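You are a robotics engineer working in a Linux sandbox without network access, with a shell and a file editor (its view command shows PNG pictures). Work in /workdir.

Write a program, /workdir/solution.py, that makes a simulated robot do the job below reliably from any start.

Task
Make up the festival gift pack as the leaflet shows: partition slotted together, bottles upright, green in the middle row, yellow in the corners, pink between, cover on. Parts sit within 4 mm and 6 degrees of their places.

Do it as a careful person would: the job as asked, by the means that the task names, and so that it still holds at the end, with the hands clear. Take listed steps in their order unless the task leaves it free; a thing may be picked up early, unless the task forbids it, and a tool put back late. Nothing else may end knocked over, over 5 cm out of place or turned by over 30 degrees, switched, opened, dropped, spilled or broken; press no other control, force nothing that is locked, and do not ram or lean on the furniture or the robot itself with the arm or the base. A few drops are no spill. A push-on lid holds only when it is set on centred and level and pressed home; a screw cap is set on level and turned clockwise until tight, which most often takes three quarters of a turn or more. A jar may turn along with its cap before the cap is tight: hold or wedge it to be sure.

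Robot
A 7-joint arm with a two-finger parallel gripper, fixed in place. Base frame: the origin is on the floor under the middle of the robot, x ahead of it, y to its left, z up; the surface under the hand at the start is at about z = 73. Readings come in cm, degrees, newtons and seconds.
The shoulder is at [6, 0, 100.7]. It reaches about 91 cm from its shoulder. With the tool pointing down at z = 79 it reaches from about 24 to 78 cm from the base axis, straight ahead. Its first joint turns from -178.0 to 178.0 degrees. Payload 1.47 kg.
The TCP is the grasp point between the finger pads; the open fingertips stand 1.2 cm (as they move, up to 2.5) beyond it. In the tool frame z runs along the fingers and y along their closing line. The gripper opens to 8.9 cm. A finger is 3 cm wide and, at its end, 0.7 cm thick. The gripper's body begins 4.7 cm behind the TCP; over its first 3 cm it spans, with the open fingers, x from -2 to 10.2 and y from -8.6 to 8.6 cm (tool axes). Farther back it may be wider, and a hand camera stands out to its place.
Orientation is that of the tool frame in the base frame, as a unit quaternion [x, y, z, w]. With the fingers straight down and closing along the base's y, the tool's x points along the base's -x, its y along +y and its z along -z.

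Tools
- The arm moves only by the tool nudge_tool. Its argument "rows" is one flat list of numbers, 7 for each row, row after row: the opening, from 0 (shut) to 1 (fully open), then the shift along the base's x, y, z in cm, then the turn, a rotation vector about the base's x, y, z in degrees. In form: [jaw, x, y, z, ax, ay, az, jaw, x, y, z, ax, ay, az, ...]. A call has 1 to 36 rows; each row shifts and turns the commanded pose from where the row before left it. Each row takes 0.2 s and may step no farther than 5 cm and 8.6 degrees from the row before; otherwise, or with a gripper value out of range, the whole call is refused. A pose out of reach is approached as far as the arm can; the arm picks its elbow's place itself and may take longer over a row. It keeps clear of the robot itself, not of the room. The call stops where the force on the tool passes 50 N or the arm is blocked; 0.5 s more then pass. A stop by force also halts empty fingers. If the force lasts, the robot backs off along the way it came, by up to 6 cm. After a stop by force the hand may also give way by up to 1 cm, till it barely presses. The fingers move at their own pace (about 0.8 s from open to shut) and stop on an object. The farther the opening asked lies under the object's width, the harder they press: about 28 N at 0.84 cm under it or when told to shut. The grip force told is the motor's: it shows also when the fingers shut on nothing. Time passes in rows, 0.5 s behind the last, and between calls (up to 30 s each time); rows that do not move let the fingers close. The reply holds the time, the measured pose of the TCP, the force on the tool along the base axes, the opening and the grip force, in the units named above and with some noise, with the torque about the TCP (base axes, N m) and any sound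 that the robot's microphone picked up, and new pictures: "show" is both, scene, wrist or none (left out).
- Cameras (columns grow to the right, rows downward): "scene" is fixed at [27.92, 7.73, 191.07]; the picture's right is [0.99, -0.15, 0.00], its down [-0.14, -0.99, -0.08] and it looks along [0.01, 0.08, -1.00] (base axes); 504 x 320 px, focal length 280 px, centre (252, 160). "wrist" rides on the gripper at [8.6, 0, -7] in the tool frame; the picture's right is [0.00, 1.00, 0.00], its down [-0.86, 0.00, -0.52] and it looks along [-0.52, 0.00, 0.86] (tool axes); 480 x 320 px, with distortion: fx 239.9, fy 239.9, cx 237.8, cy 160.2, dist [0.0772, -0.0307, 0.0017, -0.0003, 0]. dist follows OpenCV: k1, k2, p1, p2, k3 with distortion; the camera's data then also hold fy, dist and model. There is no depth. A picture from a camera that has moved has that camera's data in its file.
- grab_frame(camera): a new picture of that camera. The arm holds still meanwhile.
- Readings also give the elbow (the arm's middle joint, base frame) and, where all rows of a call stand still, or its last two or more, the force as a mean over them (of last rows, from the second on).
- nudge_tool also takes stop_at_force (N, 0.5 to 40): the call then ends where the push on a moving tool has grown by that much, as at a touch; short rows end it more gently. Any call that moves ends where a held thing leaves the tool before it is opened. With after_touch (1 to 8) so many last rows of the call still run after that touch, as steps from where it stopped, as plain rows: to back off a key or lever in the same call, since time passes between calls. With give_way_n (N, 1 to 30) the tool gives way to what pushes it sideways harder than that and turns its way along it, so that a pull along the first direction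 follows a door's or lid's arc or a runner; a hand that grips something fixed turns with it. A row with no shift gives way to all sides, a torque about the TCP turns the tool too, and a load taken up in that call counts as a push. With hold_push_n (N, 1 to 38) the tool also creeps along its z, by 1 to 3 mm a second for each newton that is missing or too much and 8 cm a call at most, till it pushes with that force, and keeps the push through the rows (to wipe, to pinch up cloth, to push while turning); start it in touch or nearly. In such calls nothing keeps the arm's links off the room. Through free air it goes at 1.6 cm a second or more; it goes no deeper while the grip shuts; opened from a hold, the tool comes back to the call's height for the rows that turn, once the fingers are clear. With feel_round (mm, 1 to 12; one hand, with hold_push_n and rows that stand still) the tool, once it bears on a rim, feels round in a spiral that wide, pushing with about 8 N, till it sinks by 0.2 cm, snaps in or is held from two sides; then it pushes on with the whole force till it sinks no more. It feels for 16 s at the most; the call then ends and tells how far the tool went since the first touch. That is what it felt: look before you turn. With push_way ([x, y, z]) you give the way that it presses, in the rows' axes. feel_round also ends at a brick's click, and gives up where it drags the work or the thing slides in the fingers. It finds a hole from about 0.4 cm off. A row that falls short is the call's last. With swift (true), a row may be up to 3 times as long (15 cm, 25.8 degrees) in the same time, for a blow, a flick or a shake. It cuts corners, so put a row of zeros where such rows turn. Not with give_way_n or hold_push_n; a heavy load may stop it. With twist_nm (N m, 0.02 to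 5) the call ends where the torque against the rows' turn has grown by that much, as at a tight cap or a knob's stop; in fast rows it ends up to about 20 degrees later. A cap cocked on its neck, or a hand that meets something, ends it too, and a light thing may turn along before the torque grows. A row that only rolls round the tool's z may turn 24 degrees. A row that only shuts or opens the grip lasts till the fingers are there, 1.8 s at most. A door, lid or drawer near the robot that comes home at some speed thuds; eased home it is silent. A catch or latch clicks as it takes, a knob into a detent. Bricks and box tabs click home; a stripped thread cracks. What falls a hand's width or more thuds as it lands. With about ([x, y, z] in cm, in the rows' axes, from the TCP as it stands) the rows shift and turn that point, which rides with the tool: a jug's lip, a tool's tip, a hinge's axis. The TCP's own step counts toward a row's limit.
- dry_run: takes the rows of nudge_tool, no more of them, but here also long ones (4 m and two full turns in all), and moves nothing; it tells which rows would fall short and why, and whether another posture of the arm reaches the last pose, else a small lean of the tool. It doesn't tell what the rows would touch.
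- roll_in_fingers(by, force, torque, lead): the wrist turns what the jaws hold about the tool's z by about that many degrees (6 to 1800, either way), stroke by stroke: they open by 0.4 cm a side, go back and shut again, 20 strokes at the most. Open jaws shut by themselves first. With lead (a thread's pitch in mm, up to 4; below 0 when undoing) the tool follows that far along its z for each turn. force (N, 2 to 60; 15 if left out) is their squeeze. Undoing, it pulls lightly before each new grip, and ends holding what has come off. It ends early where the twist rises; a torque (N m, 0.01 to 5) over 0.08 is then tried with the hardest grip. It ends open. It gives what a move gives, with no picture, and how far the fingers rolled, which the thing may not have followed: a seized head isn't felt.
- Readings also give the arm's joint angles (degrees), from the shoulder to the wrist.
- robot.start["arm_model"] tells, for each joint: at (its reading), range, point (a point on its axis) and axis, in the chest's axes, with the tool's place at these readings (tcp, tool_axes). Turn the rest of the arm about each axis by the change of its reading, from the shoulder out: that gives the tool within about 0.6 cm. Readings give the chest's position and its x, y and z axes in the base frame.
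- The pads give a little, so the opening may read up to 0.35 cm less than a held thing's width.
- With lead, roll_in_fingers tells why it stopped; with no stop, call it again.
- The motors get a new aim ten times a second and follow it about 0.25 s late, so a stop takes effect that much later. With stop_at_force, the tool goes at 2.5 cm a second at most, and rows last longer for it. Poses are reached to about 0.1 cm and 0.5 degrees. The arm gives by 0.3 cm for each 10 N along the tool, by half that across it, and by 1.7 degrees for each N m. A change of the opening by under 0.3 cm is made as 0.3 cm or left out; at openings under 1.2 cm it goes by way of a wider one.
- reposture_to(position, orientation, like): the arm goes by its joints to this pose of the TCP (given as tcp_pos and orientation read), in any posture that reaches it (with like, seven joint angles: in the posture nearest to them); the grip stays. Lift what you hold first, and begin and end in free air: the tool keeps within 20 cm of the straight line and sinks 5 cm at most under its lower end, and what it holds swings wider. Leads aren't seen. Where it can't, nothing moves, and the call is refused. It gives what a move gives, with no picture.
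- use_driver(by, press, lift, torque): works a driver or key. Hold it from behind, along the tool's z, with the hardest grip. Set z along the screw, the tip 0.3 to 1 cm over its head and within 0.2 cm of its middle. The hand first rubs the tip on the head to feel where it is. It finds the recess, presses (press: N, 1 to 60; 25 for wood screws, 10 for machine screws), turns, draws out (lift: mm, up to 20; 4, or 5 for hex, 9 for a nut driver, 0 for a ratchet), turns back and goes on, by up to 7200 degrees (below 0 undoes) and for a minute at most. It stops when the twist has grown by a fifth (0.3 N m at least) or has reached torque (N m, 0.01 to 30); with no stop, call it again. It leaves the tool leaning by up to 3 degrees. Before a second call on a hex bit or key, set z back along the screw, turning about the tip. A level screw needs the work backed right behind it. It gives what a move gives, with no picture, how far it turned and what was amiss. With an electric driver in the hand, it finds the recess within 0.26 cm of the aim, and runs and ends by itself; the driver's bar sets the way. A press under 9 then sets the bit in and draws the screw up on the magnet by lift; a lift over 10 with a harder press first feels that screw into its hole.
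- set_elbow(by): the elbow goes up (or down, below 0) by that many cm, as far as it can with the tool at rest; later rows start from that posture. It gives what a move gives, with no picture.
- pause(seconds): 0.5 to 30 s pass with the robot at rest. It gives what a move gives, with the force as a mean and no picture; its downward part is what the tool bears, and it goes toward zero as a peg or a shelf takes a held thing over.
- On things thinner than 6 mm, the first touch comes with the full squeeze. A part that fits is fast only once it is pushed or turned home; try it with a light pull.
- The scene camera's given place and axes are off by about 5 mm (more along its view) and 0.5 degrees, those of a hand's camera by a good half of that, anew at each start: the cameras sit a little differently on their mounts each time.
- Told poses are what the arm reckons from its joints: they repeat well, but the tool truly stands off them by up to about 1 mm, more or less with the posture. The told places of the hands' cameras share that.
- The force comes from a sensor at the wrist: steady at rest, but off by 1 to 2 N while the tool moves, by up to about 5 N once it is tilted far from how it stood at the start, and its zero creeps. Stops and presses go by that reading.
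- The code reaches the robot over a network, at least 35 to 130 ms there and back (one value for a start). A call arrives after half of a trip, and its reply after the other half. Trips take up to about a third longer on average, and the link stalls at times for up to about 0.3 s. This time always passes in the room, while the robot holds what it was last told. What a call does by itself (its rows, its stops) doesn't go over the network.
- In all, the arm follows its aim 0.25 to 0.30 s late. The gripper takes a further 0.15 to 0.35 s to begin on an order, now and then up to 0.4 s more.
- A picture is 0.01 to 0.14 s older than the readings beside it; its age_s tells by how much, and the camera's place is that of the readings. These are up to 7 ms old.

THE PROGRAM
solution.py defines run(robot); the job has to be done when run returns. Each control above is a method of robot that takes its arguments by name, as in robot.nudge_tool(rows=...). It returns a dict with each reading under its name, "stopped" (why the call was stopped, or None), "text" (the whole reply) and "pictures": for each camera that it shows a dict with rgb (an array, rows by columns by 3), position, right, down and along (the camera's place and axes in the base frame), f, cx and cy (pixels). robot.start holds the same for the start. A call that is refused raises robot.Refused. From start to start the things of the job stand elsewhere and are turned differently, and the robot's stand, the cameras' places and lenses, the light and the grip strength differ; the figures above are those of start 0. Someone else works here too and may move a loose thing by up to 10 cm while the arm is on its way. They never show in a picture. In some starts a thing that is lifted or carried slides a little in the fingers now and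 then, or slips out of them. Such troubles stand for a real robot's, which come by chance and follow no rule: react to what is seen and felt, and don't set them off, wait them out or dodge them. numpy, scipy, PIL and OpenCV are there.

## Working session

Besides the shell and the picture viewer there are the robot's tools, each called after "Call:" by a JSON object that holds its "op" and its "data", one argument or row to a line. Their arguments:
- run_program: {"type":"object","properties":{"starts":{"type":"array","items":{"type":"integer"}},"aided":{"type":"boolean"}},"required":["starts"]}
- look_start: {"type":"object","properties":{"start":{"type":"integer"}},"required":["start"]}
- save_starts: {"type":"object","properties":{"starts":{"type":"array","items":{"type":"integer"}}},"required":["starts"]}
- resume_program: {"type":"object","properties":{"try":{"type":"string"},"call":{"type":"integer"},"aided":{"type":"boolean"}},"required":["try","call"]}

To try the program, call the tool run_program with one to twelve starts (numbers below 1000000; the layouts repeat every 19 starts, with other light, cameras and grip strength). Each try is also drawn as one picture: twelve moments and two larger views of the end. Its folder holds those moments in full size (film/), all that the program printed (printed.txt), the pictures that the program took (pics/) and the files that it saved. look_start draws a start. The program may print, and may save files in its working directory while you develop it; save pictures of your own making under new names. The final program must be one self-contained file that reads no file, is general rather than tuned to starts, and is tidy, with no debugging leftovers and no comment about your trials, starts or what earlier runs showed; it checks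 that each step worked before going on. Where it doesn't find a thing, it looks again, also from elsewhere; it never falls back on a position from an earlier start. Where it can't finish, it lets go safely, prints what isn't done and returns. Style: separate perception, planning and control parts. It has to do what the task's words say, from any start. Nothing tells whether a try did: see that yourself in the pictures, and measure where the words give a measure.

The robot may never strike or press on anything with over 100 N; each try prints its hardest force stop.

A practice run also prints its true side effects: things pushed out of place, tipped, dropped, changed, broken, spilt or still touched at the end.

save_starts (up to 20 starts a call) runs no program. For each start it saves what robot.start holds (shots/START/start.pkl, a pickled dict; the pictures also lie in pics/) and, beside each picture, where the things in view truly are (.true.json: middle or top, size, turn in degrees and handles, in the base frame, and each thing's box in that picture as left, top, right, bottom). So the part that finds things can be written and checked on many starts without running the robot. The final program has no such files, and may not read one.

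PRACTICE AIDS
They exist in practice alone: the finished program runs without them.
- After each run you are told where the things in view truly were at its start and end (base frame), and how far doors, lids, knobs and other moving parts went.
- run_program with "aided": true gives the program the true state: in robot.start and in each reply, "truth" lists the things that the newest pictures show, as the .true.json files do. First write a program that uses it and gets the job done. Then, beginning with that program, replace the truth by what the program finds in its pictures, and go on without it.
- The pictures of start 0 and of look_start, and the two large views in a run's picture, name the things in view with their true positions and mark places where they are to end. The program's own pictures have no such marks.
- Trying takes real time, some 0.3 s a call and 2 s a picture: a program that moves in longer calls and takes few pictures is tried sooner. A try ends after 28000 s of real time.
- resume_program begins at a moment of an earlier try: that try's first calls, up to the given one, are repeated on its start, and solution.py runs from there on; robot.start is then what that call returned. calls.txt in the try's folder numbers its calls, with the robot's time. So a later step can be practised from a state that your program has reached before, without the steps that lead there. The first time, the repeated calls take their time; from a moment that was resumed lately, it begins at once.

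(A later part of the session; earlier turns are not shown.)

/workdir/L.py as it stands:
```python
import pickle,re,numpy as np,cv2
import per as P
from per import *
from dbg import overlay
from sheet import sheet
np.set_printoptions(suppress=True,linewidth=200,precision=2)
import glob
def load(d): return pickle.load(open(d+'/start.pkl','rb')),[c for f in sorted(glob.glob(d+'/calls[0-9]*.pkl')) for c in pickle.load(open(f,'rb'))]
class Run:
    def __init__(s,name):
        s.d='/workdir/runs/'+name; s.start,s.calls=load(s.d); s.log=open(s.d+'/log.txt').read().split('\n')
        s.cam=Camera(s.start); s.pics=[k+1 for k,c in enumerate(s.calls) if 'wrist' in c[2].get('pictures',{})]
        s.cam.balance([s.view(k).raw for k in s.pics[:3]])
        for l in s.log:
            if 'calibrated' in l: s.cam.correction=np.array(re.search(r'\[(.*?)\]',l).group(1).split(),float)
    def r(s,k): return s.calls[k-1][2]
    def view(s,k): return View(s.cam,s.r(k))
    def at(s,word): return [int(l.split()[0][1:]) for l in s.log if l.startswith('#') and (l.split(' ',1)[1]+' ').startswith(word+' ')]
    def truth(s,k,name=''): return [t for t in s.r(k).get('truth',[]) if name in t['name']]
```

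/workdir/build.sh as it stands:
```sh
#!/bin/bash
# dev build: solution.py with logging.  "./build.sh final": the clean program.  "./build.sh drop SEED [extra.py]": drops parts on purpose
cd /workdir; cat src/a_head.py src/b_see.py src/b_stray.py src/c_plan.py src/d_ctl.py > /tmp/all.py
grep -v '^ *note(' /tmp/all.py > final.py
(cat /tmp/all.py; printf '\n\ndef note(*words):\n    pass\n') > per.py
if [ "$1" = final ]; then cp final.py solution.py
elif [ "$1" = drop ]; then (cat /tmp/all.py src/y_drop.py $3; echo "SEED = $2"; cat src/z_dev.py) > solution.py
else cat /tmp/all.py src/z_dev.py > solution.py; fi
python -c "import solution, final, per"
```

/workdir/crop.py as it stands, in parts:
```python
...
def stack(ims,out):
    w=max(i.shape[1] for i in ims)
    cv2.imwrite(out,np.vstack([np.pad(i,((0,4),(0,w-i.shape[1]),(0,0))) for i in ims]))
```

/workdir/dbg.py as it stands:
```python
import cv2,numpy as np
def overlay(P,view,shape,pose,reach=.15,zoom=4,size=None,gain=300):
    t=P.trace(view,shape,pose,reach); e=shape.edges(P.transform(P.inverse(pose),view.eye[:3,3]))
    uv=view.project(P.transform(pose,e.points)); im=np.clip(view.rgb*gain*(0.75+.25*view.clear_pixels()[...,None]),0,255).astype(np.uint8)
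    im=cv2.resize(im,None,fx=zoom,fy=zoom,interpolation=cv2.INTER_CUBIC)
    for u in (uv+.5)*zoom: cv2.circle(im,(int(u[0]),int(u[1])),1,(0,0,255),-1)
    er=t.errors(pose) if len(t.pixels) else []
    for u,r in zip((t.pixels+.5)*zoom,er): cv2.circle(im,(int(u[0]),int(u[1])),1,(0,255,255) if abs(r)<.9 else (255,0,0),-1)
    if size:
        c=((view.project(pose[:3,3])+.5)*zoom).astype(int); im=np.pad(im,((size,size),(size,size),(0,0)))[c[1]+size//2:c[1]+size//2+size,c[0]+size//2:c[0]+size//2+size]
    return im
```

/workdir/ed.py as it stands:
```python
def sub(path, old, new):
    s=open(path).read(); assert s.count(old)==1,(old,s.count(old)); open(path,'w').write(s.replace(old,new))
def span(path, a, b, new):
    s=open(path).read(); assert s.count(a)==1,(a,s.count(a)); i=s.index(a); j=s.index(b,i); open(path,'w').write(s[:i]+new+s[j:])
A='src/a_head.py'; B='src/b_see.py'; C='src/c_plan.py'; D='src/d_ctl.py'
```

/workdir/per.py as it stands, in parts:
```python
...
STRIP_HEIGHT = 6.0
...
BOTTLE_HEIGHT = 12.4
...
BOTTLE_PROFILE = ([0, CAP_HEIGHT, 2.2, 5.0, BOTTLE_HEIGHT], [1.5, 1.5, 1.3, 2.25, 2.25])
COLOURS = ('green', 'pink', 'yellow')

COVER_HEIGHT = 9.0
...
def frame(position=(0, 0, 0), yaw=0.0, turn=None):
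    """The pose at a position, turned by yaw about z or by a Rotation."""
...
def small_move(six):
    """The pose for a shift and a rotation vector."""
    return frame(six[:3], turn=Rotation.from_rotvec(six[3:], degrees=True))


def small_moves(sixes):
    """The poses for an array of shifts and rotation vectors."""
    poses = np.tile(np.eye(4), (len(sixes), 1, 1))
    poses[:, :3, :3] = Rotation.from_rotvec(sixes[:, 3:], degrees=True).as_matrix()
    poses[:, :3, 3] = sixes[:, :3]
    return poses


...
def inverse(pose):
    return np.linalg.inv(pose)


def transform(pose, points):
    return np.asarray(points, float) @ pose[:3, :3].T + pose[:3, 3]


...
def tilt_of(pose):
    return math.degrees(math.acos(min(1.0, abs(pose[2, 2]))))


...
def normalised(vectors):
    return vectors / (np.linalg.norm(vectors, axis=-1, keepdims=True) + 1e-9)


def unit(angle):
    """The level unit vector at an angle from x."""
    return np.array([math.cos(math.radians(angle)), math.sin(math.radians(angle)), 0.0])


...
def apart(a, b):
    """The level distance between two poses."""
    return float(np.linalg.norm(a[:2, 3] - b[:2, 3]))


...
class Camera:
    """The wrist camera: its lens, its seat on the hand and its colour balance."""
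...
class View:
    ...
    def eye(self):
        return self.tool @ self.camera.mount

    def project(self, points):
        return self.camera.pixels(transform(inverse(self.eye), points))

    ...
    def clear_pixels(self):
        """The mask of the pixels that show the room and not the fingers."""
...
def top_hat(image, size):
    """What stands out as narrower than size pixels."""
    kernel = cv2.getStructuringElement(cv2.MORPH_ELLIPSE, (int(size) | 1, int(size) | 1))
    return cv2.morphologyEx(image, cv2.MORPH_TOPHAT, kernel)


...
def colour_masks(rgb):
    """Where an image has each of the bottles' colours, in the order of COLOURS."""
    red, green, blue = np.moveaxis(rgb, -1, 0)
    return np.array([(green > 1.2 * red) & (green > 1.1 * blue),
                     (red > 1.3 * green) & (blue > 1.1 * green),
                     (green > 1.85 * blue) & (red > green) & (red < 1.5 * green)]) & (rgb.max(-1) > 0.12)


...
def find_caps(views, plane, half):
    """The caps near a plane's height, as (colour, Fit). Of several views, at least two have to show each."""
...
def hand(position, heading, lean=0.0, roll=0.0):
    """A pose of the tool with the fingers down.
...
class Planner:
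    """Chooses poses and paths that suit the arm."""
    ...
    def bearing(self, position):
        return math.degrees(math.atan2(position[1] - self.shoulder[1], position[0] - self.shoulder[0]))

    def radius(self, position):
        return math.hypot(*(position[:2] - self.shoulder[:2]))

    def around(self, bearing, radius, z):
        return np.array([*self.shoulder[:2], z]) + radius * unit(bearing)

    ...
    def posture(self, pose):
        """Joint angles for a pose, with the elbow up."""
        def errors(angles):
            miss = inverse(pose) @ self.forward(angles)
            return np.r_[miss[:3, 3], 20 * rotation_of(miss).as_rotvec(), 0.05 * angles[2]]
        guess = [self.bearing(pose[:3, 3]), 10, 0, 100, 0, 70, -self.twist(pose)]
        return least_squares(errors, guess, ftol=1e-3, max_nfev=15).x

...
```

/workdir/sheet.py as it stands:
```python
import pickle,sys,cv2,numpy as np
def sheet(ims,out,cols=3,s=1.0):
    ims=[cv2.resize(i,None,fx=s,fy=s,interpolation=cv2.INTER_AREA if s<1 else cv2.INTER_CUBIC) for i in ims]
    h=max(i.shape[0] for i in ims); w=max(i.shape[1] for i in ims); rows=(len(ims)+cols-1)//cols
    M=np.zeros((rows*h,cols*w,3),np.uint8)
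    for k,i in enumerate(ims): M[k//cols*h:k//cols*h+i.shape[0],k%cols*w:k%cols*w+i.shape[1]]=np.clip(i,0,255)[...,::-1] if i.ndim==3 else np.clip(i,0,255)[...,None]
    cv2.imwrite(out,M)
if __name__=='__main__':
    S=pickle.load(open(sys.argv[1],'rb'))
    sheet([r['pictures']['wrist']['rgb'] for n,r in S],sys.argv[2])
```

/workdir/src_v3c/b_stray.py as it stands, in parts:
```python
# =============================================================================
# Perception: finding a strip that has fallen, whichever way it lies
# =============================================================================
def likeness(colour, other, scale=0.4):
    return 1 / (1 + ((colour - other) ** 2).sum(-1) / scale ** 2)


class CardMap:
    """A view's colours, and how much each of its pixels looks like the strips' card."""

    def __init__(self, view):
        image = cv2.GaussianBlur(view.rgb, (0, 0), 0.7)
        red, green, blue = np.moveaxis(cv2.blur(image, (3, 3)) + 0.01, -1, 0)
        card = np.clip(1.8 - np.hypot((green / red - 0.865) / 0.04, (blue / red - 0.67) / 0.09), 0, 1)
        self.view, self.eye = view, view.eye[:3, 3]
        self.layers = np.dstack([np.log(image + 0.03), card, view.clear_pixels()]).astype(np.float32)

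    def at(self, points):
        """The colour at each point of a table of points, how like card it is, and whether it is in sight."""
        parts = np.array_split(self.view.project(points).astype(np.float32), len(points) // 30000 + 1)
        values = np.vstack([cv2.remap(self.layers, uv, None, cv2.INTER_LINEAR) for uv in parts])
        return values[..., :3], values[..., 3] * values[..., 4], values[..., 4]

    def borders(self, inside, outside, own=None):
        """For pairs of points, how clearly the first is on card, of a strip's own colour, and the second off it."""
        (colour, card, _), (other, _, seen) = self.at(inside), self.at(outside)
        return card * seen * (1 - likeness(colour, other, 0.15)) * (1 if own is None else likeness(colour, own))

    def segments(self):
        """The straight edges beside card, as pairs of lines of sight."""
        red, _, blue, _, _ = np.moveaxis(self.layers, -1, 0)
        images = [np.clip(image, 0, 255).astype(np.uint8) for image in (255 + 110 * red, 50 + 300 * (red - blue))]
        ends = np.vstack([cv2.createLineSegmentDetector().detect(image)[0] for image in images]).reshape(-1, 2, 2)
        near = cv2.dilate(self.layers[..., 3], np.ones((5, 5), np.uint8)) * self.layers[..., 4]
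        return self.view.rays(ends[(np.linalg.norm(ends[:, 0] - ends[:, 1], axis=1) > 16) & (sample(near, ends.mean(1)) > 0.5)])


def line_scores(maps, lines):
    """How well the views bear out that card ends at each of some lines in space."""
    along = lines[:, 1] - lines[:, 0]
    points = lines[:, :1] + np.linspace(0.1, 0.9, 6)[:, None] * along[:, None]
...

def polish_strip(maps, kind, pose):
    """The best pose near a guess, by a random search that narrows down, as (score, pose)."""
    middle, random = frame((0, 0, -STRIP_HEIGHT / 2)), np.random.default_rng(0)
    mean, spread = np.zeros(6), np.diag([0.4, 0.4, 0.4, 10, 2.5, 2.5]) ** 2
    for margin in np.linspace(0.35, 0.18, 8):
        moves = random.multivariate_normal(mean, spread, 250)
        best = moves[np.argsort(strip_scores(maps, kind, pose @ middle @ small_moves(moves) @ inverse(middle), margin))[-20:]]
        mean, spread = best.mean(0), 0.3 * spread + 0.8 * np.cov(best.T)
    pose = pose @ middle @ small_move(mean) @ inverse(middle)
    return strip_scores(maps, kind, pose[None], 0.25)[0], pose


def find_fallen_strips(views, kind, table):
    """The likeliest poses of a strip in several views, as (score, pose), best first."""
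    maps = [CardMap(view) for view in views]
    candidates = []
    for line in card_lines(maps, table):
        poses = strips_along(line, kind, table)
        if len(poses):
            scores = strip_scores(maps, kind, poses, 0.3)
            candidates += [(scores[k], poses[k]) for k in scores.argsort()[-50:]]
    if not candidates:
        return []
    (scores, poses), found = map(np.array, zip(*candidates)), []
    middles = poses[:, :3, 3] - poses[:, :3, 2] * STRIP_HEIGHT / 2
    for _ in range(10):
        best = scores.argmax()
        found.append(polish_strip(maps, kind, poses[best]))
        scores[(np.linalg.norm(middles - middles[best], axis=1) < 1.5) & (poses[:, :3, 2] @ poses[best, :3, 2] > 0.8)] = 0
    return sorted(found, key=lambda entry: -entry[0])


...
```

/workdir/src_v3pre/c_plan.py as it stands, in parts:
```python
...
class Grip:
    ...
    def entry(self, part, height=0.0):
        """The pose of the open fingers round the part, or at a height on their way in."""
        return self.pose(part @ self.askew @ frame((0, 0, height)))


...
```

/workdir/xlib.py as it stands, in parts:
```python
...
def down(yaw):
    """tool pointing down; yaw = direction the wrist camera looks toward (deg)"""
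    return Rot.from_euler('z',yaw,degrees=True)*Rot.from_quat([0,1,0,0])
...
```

View /workdir/v/a.png

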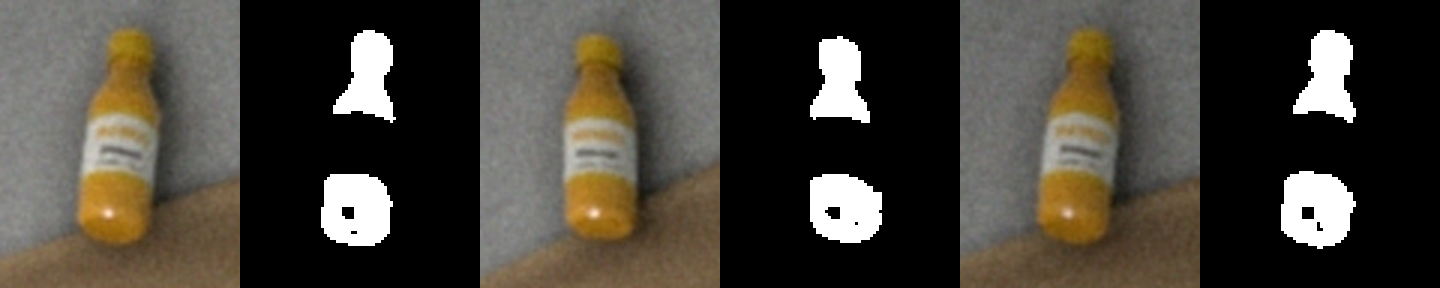

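```bash
cd /workdir; cat > /tmp/e.py <<'E'
from ed import *
S='src/b_stray.py'
sub(A,"""COLOURS = ('green', 'pink', 'yellow')
""","""LABEL = (6.2, 10.2)             # from and to which depth under the top it reaches
COLOURS = ('green', 'pink', 'yellow')
""")
span(S,"# ====\n" if 0 else "class CardMap:","    def borders(",'''class Patches:
    """A view's colours, and how much each of its pixels looks like the stuff that is sought."""

    def __init__(self, view, stuff):
        image = cv2.GaussianBlur(view.rgb, (0, 0), 0.7)
        self.view, self.eye = view, view.eye[:3, 3]
        self.layers = np.dstack([np.log(image + 0.03), stuff(image), view.clear_pixels()]).astype(np.float32)

    def at(self, points):
        """The colour at each point of a table of points, how like the stuff it is, and whether it is in sight."""
        parts = np.array_split(self.view.project(points).astype(np.float32), len(points) // 30000 + 1)
        values = np.vstack([cv2.remap(self.layers, uv, None, cv2.INTER_LINEAR) for uv in parts])
        return values[..., :3], values[..., 3] * values[..., 4], values[..., 4]


def polish(scores, pose, depth, spread, margins):
    """The best pose near a guess, by a random search about a point at a depth in the part that narrows down."""
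    middle, random = frame((0, 0, -depth)), np.random.default_rng(0)
    mean, spread = np.zeros(6), np.diag(spread) ** 2
    for margin in np.linspace(*margins, 8):
        moves = random.multivariate_normal(mean, spread, 250)
        best = moves[np.argsort(scores(pose @ middle @ small_moves(moves) @ inverse(middle), margin))[-20:]]
        mean, spread = best.mean(0), 0.3 * spread + 0.8 * np.cov(best.T)
    return pose @ middle @ small_move(mean) @ inverse(middle)


def likeness(colour, other, scale=0.4):
    return 1 / (1 + ((colour - other) ** 2).sum(-1) / scale ** 2)


def like_card(image):
    red, green, blue = np.moveaxis(cv2.blur(image, (3, 3)) + 0.01, -1, 0)
    return np.clip(1.8 - np.hypot((green / red - 0.865) / 0.04, (blue / red - 0.67) / 0.09), 0, 1)


class CardMap(Patches):
    """Where a view shows the strips' card."""

    def __init__(self, view):
        super().__init__(view, like_card)

''')
sub(S,'''def likeness(colour, other, scale=0.4):
    return 1 / (1 + ((colour - other) ** 2).sum(-1) / scale ** 2)


class Patches:''','class Patches:')
span(S,"def polish_strip(","def find_fallen_strips",'''def polish_strip(maps, kind, pose):
    """The best pose of a strip near a guess, as (score, pose)."""
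    scores = functools.partial(strip_scores, maps, kind)
    pose = polish(scores, pose, STRIP_HEIGHT / 2, (0.4, 0.4, 0.4, 10, 2.5, 2.5), (0.35, 0.18))
    return scores(pose[None], 0.25)[0], pose


''')
open('src/b_bottle.py','w').write('''# =============================================================================
# Perception: finding a bottle that has fallen, whichever way it lies
# =============================================================================
class BottleMap(Patches):
    """Where a view shows a bottle's colour, in patches that are no wider than a bottle."""

    def __init__(self, view, colour):
        def stuff(image):
            mask = colour_masks(image)[COLOURS.index(colour)].astype(np.uint8)
            mask = cv2.morphologyEx(mask, cv2.MORPH_CLOSE, np.ones((5, 5), np.uint8))
            return cv2.GaussianBlur(top_hat(mask, 55).astype(np.float32), (0, 0), 1.0)

        super().__init__(view, stuff)

    def borders(self, points, outward):
        """How clearly the colour ends at some points."""
        (_, inside, _), (_, outside, seen) = self.at(points - outward), self.at(points + outward)
        return inside * (seen - outside)


def bottle_scores(maps, poses, margin):
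    """How well the views bear out each pose: the colour ends within a margin of the outline, and at the label."""
    depths = np.array([0.4, 1.3, 2.9, 4.0, LABEL[0] - 0.8, LABEL[1] + 0.7, BOTTLE_HEIGHT - 0.5, 0, BOTTLE_HEIGHT, np.mean(LABEL)])
    radii = np.interp(depths, *BOTTLE_PROFILE)[:, None]
    axes = poses[:, None, :3, 2]
    centres = poses[:, None, :3, 3] - depths[:, None] * axes
    scores = []
    for seen in maps:
        sight = normalised(centres - seen.eye)
        across = normalised(np.cross(axes, sight))
        toward = np.cross(axes, across)
        along = np.cross(sight, across)
        sides = np.mean([seen.borders(centres + side * radii * across, side * margin * across) for side in (1, -1)], 0)
        rim = radii * toward * np.sign((toward * along).sum(-1, keepdims=True))
        ends = [seen.borders((centres + side * rim)[:, [k]], side * margin * along[:, [k]])[:, 0] for k, side in ((7, 1), (8, -1))]
        _, coloured, in_sight = seen.at((centres + radii * toward)[:, 9:])
        groups = [sides[:, :2].mean(1), sides[:, 2:5].mean(1), sides[:, 5:7].mean(1), *ends, (in_sight - 0.7 * coloured)[:, 0]]
        scores.append(np.sqrt(np.maximum(groups, 0)).mean(0) ** 2)
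    return np.sort(scores, 0)[-3:].mean(0)


def polish_bottle(maps, pose):
    """The best pose of a bottle near a guess, as (score, pose)."""
    scores = functools.partial(bottle_scores, maps)
    pose = polish(scores, pose, BOTTLE_HEIGHT / 2, (0.6, 0.6, 0.8, 9, 9, 0), (0.6, 0.25))
    return scores(pose[None], 0.5)[0], pose


def find_fallen_bottle(views, colour, spot, standing):
    """The likeliest pose of a bottle round a spot on the table, away from those standing, as (score, pose)."""
    maps = [BottleMap(view, colour) for view in views]
    grid = spot + np.stack(np.meshgrid(np.arange(-28, 28.0), np.arange(-28, 28.0), np.arange(2, 17.0)), -1).reshape(-1, 3)
    for bottle in standing:
        grid = grid[np.linalg.norm(grid[:, :2] - bottle[:2, 3], axis=1) > 2.8]
    filled = np.sort([seen.at(grid[:, None] + 0.7 * np.vstack([np.eye(3), -np.eye(3)]))[1].mean(1) for seen in maps], 0)[1:].mean(0)
    leans = small_moves(np.array([(0, 0, 0, *tilt * unit(angle)) for tilt in range(0, 121, 12) for angle in range(0, 360, 12)]))
    found = []
    for _ in range(12):
        point = grid[filled.argmax()]
        filled[np.linalg.norm(grid - point, axis=1) < 2.5] = 0
        poses = np.vstack([frame(point) @ leans @ frame((0, 0, depth)) for depth in (1.0, 2.5, 4.0, 5.2, 11.3)])
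        found.append(polish_bottle(maps, poses[bottle_scores(maps, poses, 0.8).argmax()]))
    apart_from_all = [(score, pose) for score, pose in found if all(apart(pose, other) > 2.5 or tilt_of(pose) > 20 for other in standing)]
    return sorted(apart_from_all, key=lambda entry: -entry[0])


''')
sub('build.sh','src/b_stray.py src/c_plan.py','src/b_stray.py src/b_bottle.py src/c_plan.py')
E
cp /tmp/e.py e_tmp.py; python e_tmp.py; ./build.sh
cat > t71.py <<'E'
from L import *
import time,sys
COL={'mango':'yellow','khus':'green','rose':'pink'}
def axis_draw(v,pose,im,col):
    d=np.linspace(0,12.4,40); r=np.interp(d,*BOTTLE_PROFILE); c=transform(pose,np.outer(-d,[0,0,1]))
    a=normalised(np.cross(pose[:3,2],c-v.eye[:3,3]))
    for s in (1,-1):
        uv=(v.project(c+s*r[:,None]*a)+.5)*3; cv2.polylines(im,[uv.astype(np.int32)],False,col,1)
def crop(v,pose):
    im=cv2.resize(np.clip(v.rgb*320,0,255).astype(np.uint8),None,fx=3,fy=3,interpolation=cv2.INTER_CUBIC); axis_draw(v,pose,im,(0,255,255))
    c=((v.project(transform(pose,(0,0,-6.2)))+.5)*3).astype(int); c=np.clip(c,0,[1440,960]); return np.pad(im,((170,170),(170,170),(0,0)))[c[1]:c[1]+340,c[0]:c[0]+340]
if __name__=='__main__':
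  ims=[]
  for k in range(12):
    R=Run(f'039_start{k}'); ends=R.at('SHOTS'); T=R.truth(ends[-1],'bottle')
    table=np.median([R.truth(e,'base')[0]['centre'][2] for e in ends if R.truth(e,'base')])-3
    fallen=[t for t in T if t['tilt']>4.5]
    for colour in COLOURS:
      want=[t for t in fallen if COL[t['name'].split()[0]]==colour]
      for e in ends:
        views=[R.view(p) for p in R.pics if p<=e][-5:]
        spot=views[0].eye[:3,3].copy(); spot[2]=table
        caps=[f.pose for c,f in find_caps(views[:1]+views[1::2],frame((*spot[:2],table+13.2)),(32,32))]+[frame(t['centre']) for t in T if t['tilt']<=4.5]
        caps=[c for c in caps if all(np.linalg.norm(c[:2,3]-t['centre'][:2])>4 for t in fallen)]
        t0=time.time(); F=find_fallen_bottle(views,colour,spot,caps); dt=time.time()-t0
        if not F: print(k,colour,'none'); continue
        s,p=F[0]; mid=transform(p,(0,0,-6.2))
        if want: print(k,colour,f'{dt:.1f}s {s:.2f}',mid-want[0]['centre'],f"tilt {tilt_of(p):.0f} vs {want[0]['tilt']}"); 
        elif s>.3: print('   other',k,colour,f'{s:.2f}',mid,f'{tilt_of(p):.0f}')
        if want and e==ends[1]: ims+=[crop(v,p) for v in views[:3]]
  sheet(ims,'v/a.png',6,.7)
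E
python t71.py
```

```text
   other 0 green 0.61 [56.87 21.36 81.67] 64
   other 0 green 0.50 [53.45 18.7  85.12] 14
   other 0 green 0.58 [56.43 20.86 78.3 ] 53
   other 0 pink 0.62 [61.34  3.05 80.04] 59
   other 0 pink 0.57 [59.98  7.9  84.84] 43
   other 0 pink 0.49 [35.25 41.39 76.78] 84
   other 0 yellow 0.62 [63.21 18.72 80.06] 27
   other 0 yellow 0.62 [57.06  9.49 80.61] 75
   other 0 yellow 0.41 [55.49  6.01 79.26] 43
   other 1 green 0.40 [87.48 15.   74.12] 89
   other 1 green 0.58 [32.8  49.72 83.78] 39
   other 1 green 0.64 [28.56 46.99 85.6 ] 86
   other 1 pink 0.49 [68.91 23.05 86.05] 17
   other 1 pink 0.55 [21.51 51.64 81.28] 43
   other 1 pink 0.68 [22.46 47.59 81.29] 41
   other 1 yellow 0.59 [54.52 21.73 81.1 ] 87
   other 1 yellow 0.81 [65.19 30.29 79.85] 2
   other 1 yellow 0.44 [20.45 73.25 74.93] 25
   other 2 green 0.62 [ 35.24 -25.04  81.28] 72
   other 2 green 0.46 [ 36.66 -27.28  78.99] 66
   other 2 green 0.61 [ 40.28 -21.5   84.47] 41
   other 2 pink 0.58 [ 53.49 -38.21  80.65] 67
   other 2 pink 0.59 [ 50.52 -41.24  80.62] 22
   other 2 yellow 0.56 [ 38.21 -33.87  81.39] 43
   other 2 yellow 0.69 [ 37.68 -32.2   83.57] 82
   other 2 yellow 0.61 [ 52.37 -28.98  78.5 ] 54
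   other 3 green 0.46 [84.15 15.23 76.81] 50
   other 3 green 0.63 [29.3  56.69 81.75] 47
   other 3 green 0.52 [35.97 41.98 80.29] 21
   other 3 pink 0.37 [36.02 48.7  83.91] 42
   other 3 pink 0.57 [24.16 54.06 80.82] 36
   other 3 pink 0.52 [27.17 49.17 81.7 ] 37
3 yellow 1.9s 0.80 [ 0.02 -0.19  0.28] tilt 83 vs 90
3 yellow 2.5s 0.93 [ 0.13 -0.17 -0.24] tilt 89 vs 90
3 yellow 2.7s 0.51 [0.68 5.73 4.14] tilt 57 vs 90
   other 4 green 0.33 [ 80.08 -18.02  76.41] 51
   other 4 green 0.54 [38.03 41.01 85.56] 35
   other 4 green 0.71 [32.07 40.79 85.66] 89
   other 4 pink 0.50 [33.48 38.14 77.77] 48
   other 4 pink 0.61 [32.26 39.85 85.98] 83
4 yellow 1.9s 0.51 [  2.97 -28.4    3.65] tilt 36 vs 90
4 yellow 1.8s 0.96 [-0.07  0.07 -0.21] tilt 89 vs 90
4 yellow 2.2s 0.84 [0.33 0.5  0.72] tilt 74 vs 90
5 green 1.6s 0.90 [-0.1   0.13 -0.07] tilt 26 vs 28
5 green 2.0s 0.83 [-0.16  0.14  0.01] tilt 25 vs 28
5 green 1.7s 0.72 [-0.13  0.21  0.07] tilt 26 vs 28
   other 5 pink 0.68 [71.84 26.14 79.83] 64
   other 5 pink 0.61 [65.96 19.92 82.25] 51
   other 5 pink 0.35 [38.23 44.03 72.11] 40
   other 5 yellow 0.62 [55.7  19.47 82.06] 60
   other 5 yellow 0.60 [65.77 31.38 80.69] 72
   other 5 yellow 0.64 [60.24 25.98 78.49] 55
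   other 6 green 0.49 [71.78  7.85 89.49] 62
   other 6 green 0.58 [33.16 41.18 80.46] 32
   other 6 green 0.51 [28.1  33.21 81.2 ] 52
   other 6 pink 0.99 [78.39  1.82 75.82] 83
   other 6 pink 0.54 [70.26 17.58 80.56] 22
   other 6 pink 0.49 [34.98 45.43 70.01] 15
   other 6 yellow 0.67 [49.81  9.46 81.89] 47
   other 6 yellow 0.79 [62.89 23.57 79.88] 1
   other 6 yellow 0.50 [60.89 20.79 73.81] 66
7 green 1.7s 0.62 [ 8.37 -4.32  1.35] tilt 71 vs 59
7 green 1.6s 0.99 [-0.09  0.09 -0.01] tilt 57 vs 59
7 green 1.7s 0.81 [-0.11  0.05 -0.03] tilt 58 vs 59
   other 7 pink 0.67 [72.35  8.67 79.81] 63
   other 7 pink 0.56 [72.55  8.48 80.17] 66
   other 7 pink 0.40 [47.23 39.11 75.69] 79
   other 7 yellow 0.66 [67.01 14.33 82.08] 75
   other 7 yellow 0.65 [60.7   9.44 81.99] 69
   other 7 yellow 0.53 [60.83  9.2  73.99] 78
   other 8 green 0.56 [63.46 10.3  84.73] 43
   other 8 green 0.56 [59.06 15.32 82.52] 32
   other 8 green 0.53 [48.25 18.02 81.83] 25
8 pink 1.5s 0.97 [-0.06  0.25 -0.05] tilt 89 vs 90
8 pink 1.8s 0.93 [-0.19  0.11 -0.23] tilt 88 vs 90
8 pink 1.7s 0.39 [-0.2  -0.1  -0.17] tilt 86 vs 90
8 yellow 1.7s 0.97 [-0.05  0.33  0.17] tilt 84 vs 90
8 yellow 1.6s 0.98 [-0.15  0.26  0.12] tilt 86 vs 90
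8 yellow 1.5s 0.95 [-0.11  0.29  0.01] tilt 90 vs 90
   other 9 green 0.47 [81.   11.32 76.55] 49
   other 9 green 0.70 [31.95 36.2  80.73] 23
   other 9 green 0.60 [23.75 45.13 81.06] 38
   other 9 pink 0.40 [33.18 45.49 77.08] 41
   other 9 pink 0.54 [31.36 46.34 80.73] 71
   other 9 pink 0.55 [27.67 34.15 81.26] 33
9 yellow 1.9s 0.57 [17.96 -1.92 -0.71] tilt 64 vs 27
9 yellow 1.5s 0.75 [-0.02  0.17 -0.02] tilt 27 vs 27
9 yellow 1.8s 0.71 [-0.28  0.55  1.06] tilt 30 vs 27
   other 10 green 0.62 [31.73 36.18 84.85] 80
   other 10 green 0.65 [30.4  36.6  84.73] 83
   other 10 pink 0.36 [34.88 38.96 76.08] 46
   other 10 pink 0.48 [34.78 39.79 78.92] 77
   other 10 pink 0.60 [29.27 28.12 81.12] 21
10 yellow 1.6s 0.84 [-0.04  0.34 -0.42] tilt 87 vs 90
10 yellow 1.8s 0.81 [0.52 0.13 0.72] tilt 74 vs 90
10 yellow 1.6s 0.83 [ 0.8   0.31 -0.17] tilt 80 vs 90
11 green 1.7s 0.96 [-0.03 -0.04  0.16] tilt 88 vs 90
11 green 1.7s 1.00 [-0.01 -0.02  0.01] tilt 89 vs 90
11 green 1.8s 1.00 [-0.1  -0.03  0.08] tilt 90 vs 90
   other 11 pink 0.73 [66.1  -5.38 83.08] 75
   other 11 pink 0.45 [69.61 -3.83 79.33] 45
   other 11 pink 0.32 [56.94  1.64 86.55] 68
   other 11 yellow 0.68 [59.4   1.67 81.15] 42
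   other 11 yellow 0.65 [58.96  1.38 81.84] 81
   other 11 yellow 0.49 [45.31 28.13 75.74] 58
```

```bash
cd /workdir; cat > e_tmp.py <<'E'
from ed import *
F='src/b_bottle.py'
span(F,"class BottleMap(","    def borders(",'''class BottleMap(Patches):
    """Where a view shows a bottle's colour, but for wide patches and the bottles that are known to stand."""

    def __init__(self, view, colour, standing):
        def stuff(image):
            mask = colour_masks(image)[COLOURS.index(colour)].astype(np.uint8)
            mask = cv2.morphologyEx(mask, cv2.MORPH_CLOSE, np.ones((5, 5), np.uint8))
            for pose, depth in itertools.product(standing, np.arange(0, BOTTLE_HEIGHT, 0.5)):
                ring = [(np.interp(depth, *BOTTLE_PROFILE) + 0.2) * unit(angle) - [0, 0, depth] for angle in range(0, 360, 30)]
                cv2.fillConvexPoly(mask, view.project(transform(pose, ring)).round().astype(np.int32), 0)
            return cv2.GaussianBlur(top_hat(mask, 55).astype(np.float32), (0, 0), 1.0)

        super().__init__(view, stuff)

''')
span(F,"def find_fallen_bottle(","    filled = ",'''def find_fallen_bottle(maps, spot):
    """The likeliest pose of a bottle round a spot on the table, as (score, pose)."""
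    grid = spot + np.stack(np.meshgrid(np.arange(-28, 28.0), np.arange(-28, 28.0), np.arange(2, 17.0)), -1).reshape(-1, 3)
''')
span(F,"    apart_from_all = ","\n\n\n",'''    return max(found, key=lambda entry: entry[0])''')
E
python e_tmp.py; ./build.sh
python - <<'E'
s=open('t71.py').read()
s=s.replace("caps=[f.pose for c,f in find_caps(views[:1]+views[1::2],frame((*spot[:2],table+13.2)),(32,32))]+[frame(t['centre']) for t in T if t['tilt']<=4.5]",
"caps=[frame(np.add(t['centre'],(0,0,6.2))) for t in T if t['tilt']<=4.5 and COL[t['name'].split()[0]]==colour]; caps+=[p for c,p in ALL if c==colour and all(apart(p,q)>3 for q in caps)]")
s=s.replace("    fallen=[t","    ALL=[]\n    for e in ends:\n      vs=[R.view(p) for p in R.pics if p<=e][-5:]\n      ALL+=[(c,f.pose) for c,f in find_caps(vs,frame((*vs[0].eye[:2,3],table+13.2)),(32,32))]\n    fallen=[t")
s=s.replace("F=find_fallen_bottle(views,colour,spot,caps)","F=[find_fallen_bottle([BottleMap(v,colour,caps) for v in views],spot)]")
s=s.replace("elif s>.3","elif s>.4")
open('t71.py','w').write(s)
E
python t71.py
```

```text
   other 0 pink 0.49 [35.25 41.39 76.78] 84
   other 0 yellow 0.40 [40.51 41.98 71.62] 6
   other 1 pink 0.42 [57.9  54.19 75.44] 42
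   other 1 pink 0.52 [31.3  56.8  69.02] 13
   other 1 yellow 0.44 [20.45 73.25 74.93] 25
   other 2 yellow 0.42 [49.12 -8.96 76.59] 84
   other 2 yellow 0.48 [ 49.   -10.97  76.04] 83
   other 3 green 0.46 [84.15 15.23 76.81] 50
3 yellow 2.2s 0.81 [-0.29 -0.09 -0.25] tilt 85 vs 90
3 yellow 2.1s 0.96 [ 0.08 -0.14 -0.01] tilt 87 vs 90
3 yellow 2.2s 0.54 [ 0.32 -0.52 -0.51] tilt 87 vs 90
   other 4 green 0.40 [69.1  12.24 89.22] 59
4 yellow 1.9s 0.47 [ 1.19  3.26 -3.54] tilt 47 vs 90
4 yellow 1.8s 0.96 [-0.07  0.07 -0.21] tilt 89 vs 90
4 yellow 1.8s 0.84 [0.33 0.5  0.72] tilt 74 vs 90
5 green 2.1s 0.91 [-0.16  0.41 -0.46] tilt 27 vs 28
5 green 2.0s 0.80 [-0.15  0.14 -0.  ] tilt 25 vs 28
5 green 2.0s 0.72 [-0.13  0.21  0.07] tilt 26 vs 28
   other 5 yellow 0.40 [45.48 51.14 74.46] 61
   other 5 yellow 0.44 [47.02 40.08 80.38] 42
   other 5 yellow 0.49 [37.58 38.11 76.13] 79
   other 6 green 0.49 [71.78  7.85 89.49] 62
   other 6 pink 0.99 [78.39  1.82 75.82] 83
   other 6 pink 0.49 [34.98 45.43 70.01] 15
   other 6 yellow 0.43 [23.42 59.2  76.41] 23
7 green 1.7s 0.46 [ 1.95 -2.57 -4.49] tilt 29 vs 59
7 green 1.8s 0.99 [-0.12  0.09 -0.04] tilt 58 vs 59
7 green 1.9s 0.81 [-0.11  0.05 -0.03] tilt 58 vs 59
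   other 7 pink 0.58 [80.19 15.98 83.1 ] 29
   other 7 pink 0.40 [47.23 39.11 75.69] 79
   other 7 yellow 0.50 [48.   38.51 77.78] 76
   other 7 yellow 0.43 [30.91 58.72 71.43] 42
   other 8 green 0.50 [ 71.76 -41.69  76.98] 53
8 pink 1.6s 0.97 [-0.06  0.25 -0.05] tilt 89 vs 90
8 pink 1.6s 0.93 [-0.19  0.11 -0.23] tilt 88 vs 90
8 pink 1.7s 0.39 [-0.2  -0.1  -0.17] tilt 86 vs 90
8 yellow 2.0s 0.97 [-0.05  0.34  0.19] tilt 83 vs 90
8 yellow 1.8s 0.98 [-0.18  0.29  0.28] tilt 86 vs 90
8 yellow 1.8s 0.97 [-0.21  0.41  0.25] tilt 88 vs 90
   other 9 green 0.47 [81.   11.32 76.55] 49
9 yellow 1.9s 0.47 [-0.74 -1.85 -8.4 ] tilt 40 vs 27
9 yellow 1.8s 0.75 [-0.02  0.17 -0.02] tilt 27 vs 27
9 yellow 2.1s 0.71 [-0.28  0.55  1.06] tilt 30 vs 27
   other 10 green 0.41 [68.97 12.63 86.76] 59
10 yellow 1.7s 0.84 [-0.04  0.34 -0.42] tilt 87 vs 90
10 yellow 1.9s 0.82 [0.52 0.25 0.51] tilt 74 vs 90
10 yellow 1.8s 0.83 [ 0.8   0.31 -0.17] tilt 80 vs 90
11 green 1.9s 0.96 [-0.03 -0.04  0.16] tilt 88 vs 90
11 green 1.9s 1.00 [-0.01 -0.02  0.01] tilt 89 vs 90
11 green 1.7s 1.00 [-0.1  -0.03  0.08] tilt 90 vs 90
   other 11 pink 0.56 [78.11  8.79 83.34] 29
   other 11 yellow 0.46 [42.67 28.5  77.28] 73
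   other 11 yellow 0.49 [45.31 28.13 75.74] 58
```

View /workdir/v/a.png

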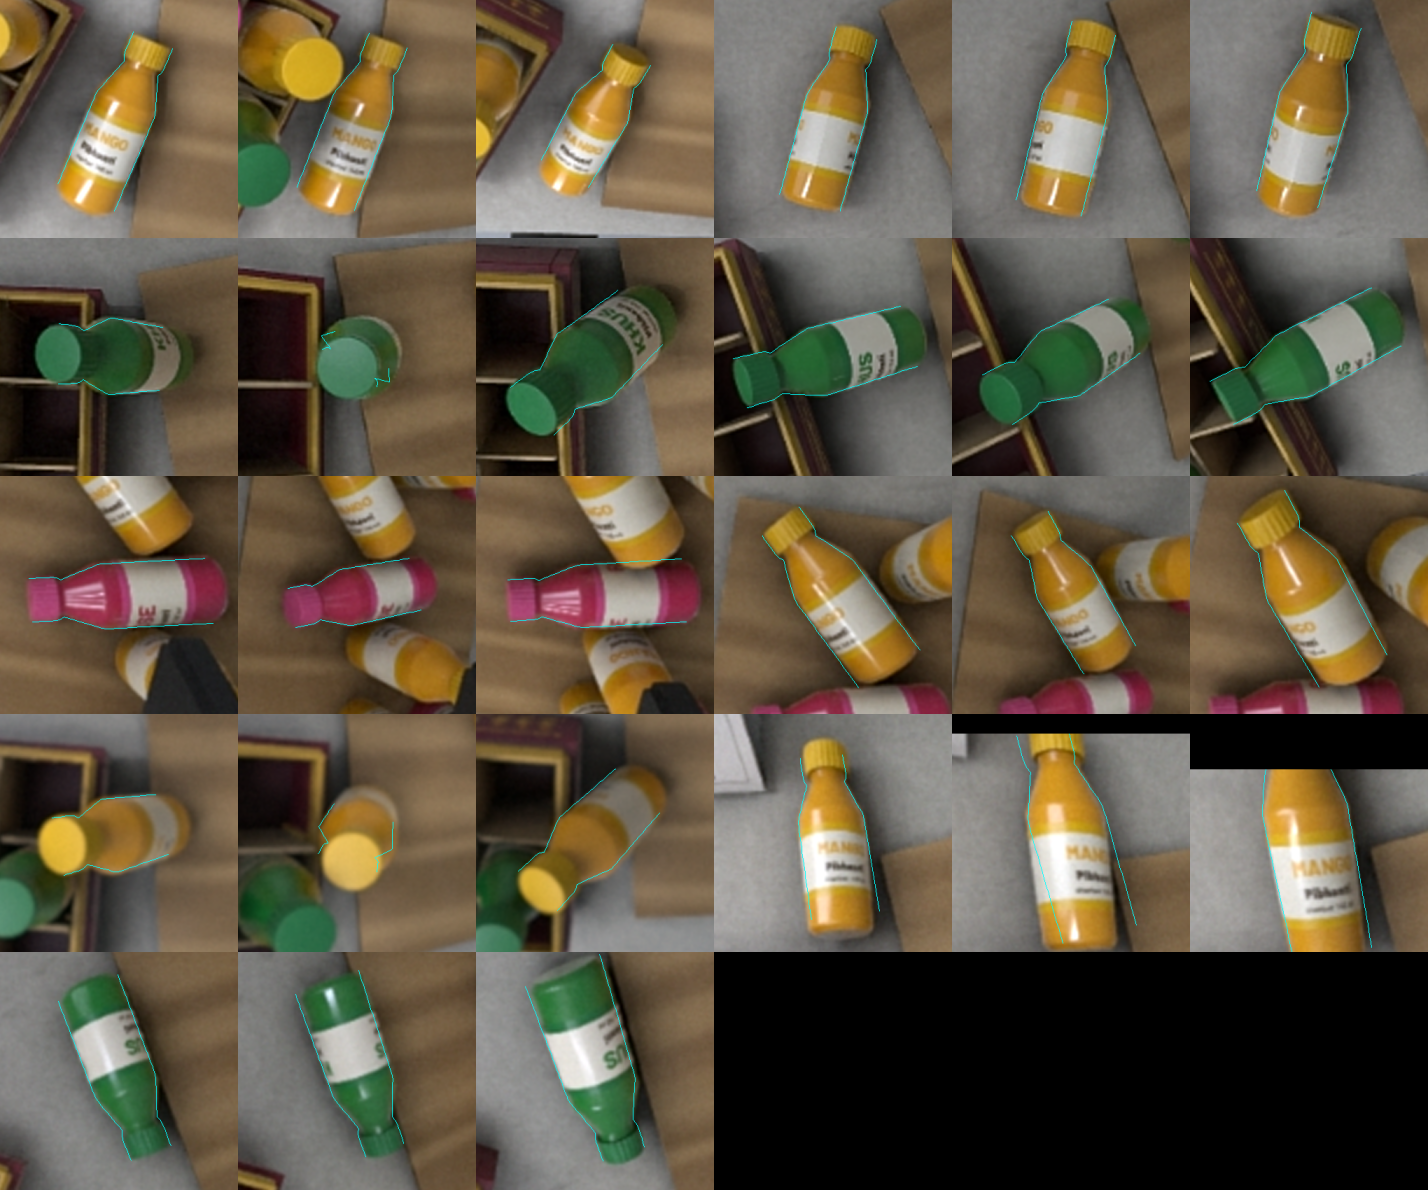

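```bash
cd /workdir; cat > t72.py <<'E'
from L import *
R=Run('040_start52'); P_=Planner(R.start,R.cam); print(R.start['arm_model']['range'], P_.wrist_back,P_.wrist_side,P_.arm_length)
for r in (44,50,58,66,74):
  for lean in (66,78,90):
    print(r,lean,*[ (tw,np.round(P_.posture(hand(P_.around(60,r,73+9.8+4.9),60+180+tw,lean))[[1,3,4,5,6]]).astype(int).tolist()) for tw in (0,40,70)])
import glob
rs=[]
for d in sorted(glob.glob('runs/033_start*'))+sorted(glob.glob('runs/040_start*')):
    s=pickle.load(open(d+'/start.pkl','rb')); p=Planner(s,Camera(s)); c=[t for t in s['truth'] if 'cover' in t['name']]; b=[t for t in s['truth'] if 'base' in t['name']]
    if c and b: rs.append((round(p.radius(np.array(c[0]['centre']))),round(p.shoulder[2]-c[0]['centre'][2]),round(p.bearing(c[0]['centre'])-p.bearing(b[0]['centre']))))
print(sorted(rs))
E
python t72.py
```

```text
[[-175.0, 175.0], [-116.0, 118.0], [-175.0, 175.0], [-3.0, 181.0], [-175.0, 175.0], [-95.0, 178.0], [-175.0, 175.0]] 24.675674629123023 7.608579473045836 64.87185489822302
44 66 (0, [22, 167, 0, -75, 0]) (40, [-1, 152, 104, 55, -149]) (70, [14, 133, 70, 74, -146])
44 78 (0, [39, 161, 0, -98, 0]) (40, [7, 153, 108, 71, -160]) (70, [22, 130, 74, 85, -152])
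44 90 (0, [52, 152, 0, -114, 0]) (40, [17, 151, 108, 86, -169]) (70, [30, 127, 77, 95, -158])
50 66 (0, [25, 156, 0, -67, 0]) (40, [8, 141, 106, 53, -147]) (70, [22, 122, 72, 73, -142])
50 78 (0, [38, 151, 0, -87, 0]) (40, [14, 142, 111, 68, -157]) (70, [28, 119, 77, 84, -148])
50 90 (0, [51, 143, 0, -104, 0]) (40, [23, 141, 113, 83, -165]) (70, [36, 116, 81, 95, -153])
58 66 (0, [30, 141, 0, -57, 0]) (40, [19, 125, 106, 50, -142]) (70, [33, 105, 73, 73, -135])
58 78 (0, [41, 137, 0, -76, 0]) (40, [24, 127, 114, 64, -153]) (70, [38, 103, 80, 83, -141])
58 90 (0, [52, 129, 0, -91, 0]) (40, [30, 127, 118, 79, -160]) (70, [45, 100, 85, 93, -145])
66 66 (0, [38, 124, 0, -47, 0]) (40, [31, 108, 101, 44, -136]) (70, [45, 84, 72, 74, -126])
66 78 (0, [47, 120, 0, -65, 0]) (40, [34, 109, 110, 55, -148]) (70, [50, 82, 81, 82, -132])
66 90 (0, [57, 113, 0, -79, 0]) (40, [39, 110, 120, 74, -154]) (70, [57, 79, 88, 91, -136])
74 66 (0, [47, 104, 0, -37, 0]) (40, [43, 88, 97, 44, -125]) (70, [64, 53, 70, 76, -113])
74 78 (0, [55, 101, 0, -53, 0]) (40, [46, 90, 111, 55, -138]) (70, [69, 50, 80, 83, -118])
74 90 (0, [65, 92, 0, -67, 0]) (40, [50, 90, 120, 68, -146]) (70, [76, 45, 90, 90, -121])
[(57, 21, 36), (57, 21, 36), (62, 21, 29), (63, 21, 31), (65, 21, 21), (65, 21, 29), (66, 21, 28), (66, 21, 28), (69, 21, 27), (70, 21, 22), (70, 21, 24), (72, 21, 25), (73, 21, 20), (73, 21, 24), (76, 21, 21), (76, 21, 22), (77, 21, 23), (78, 21, 28), (79, 21, 21), (81, 21, 21)]
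```

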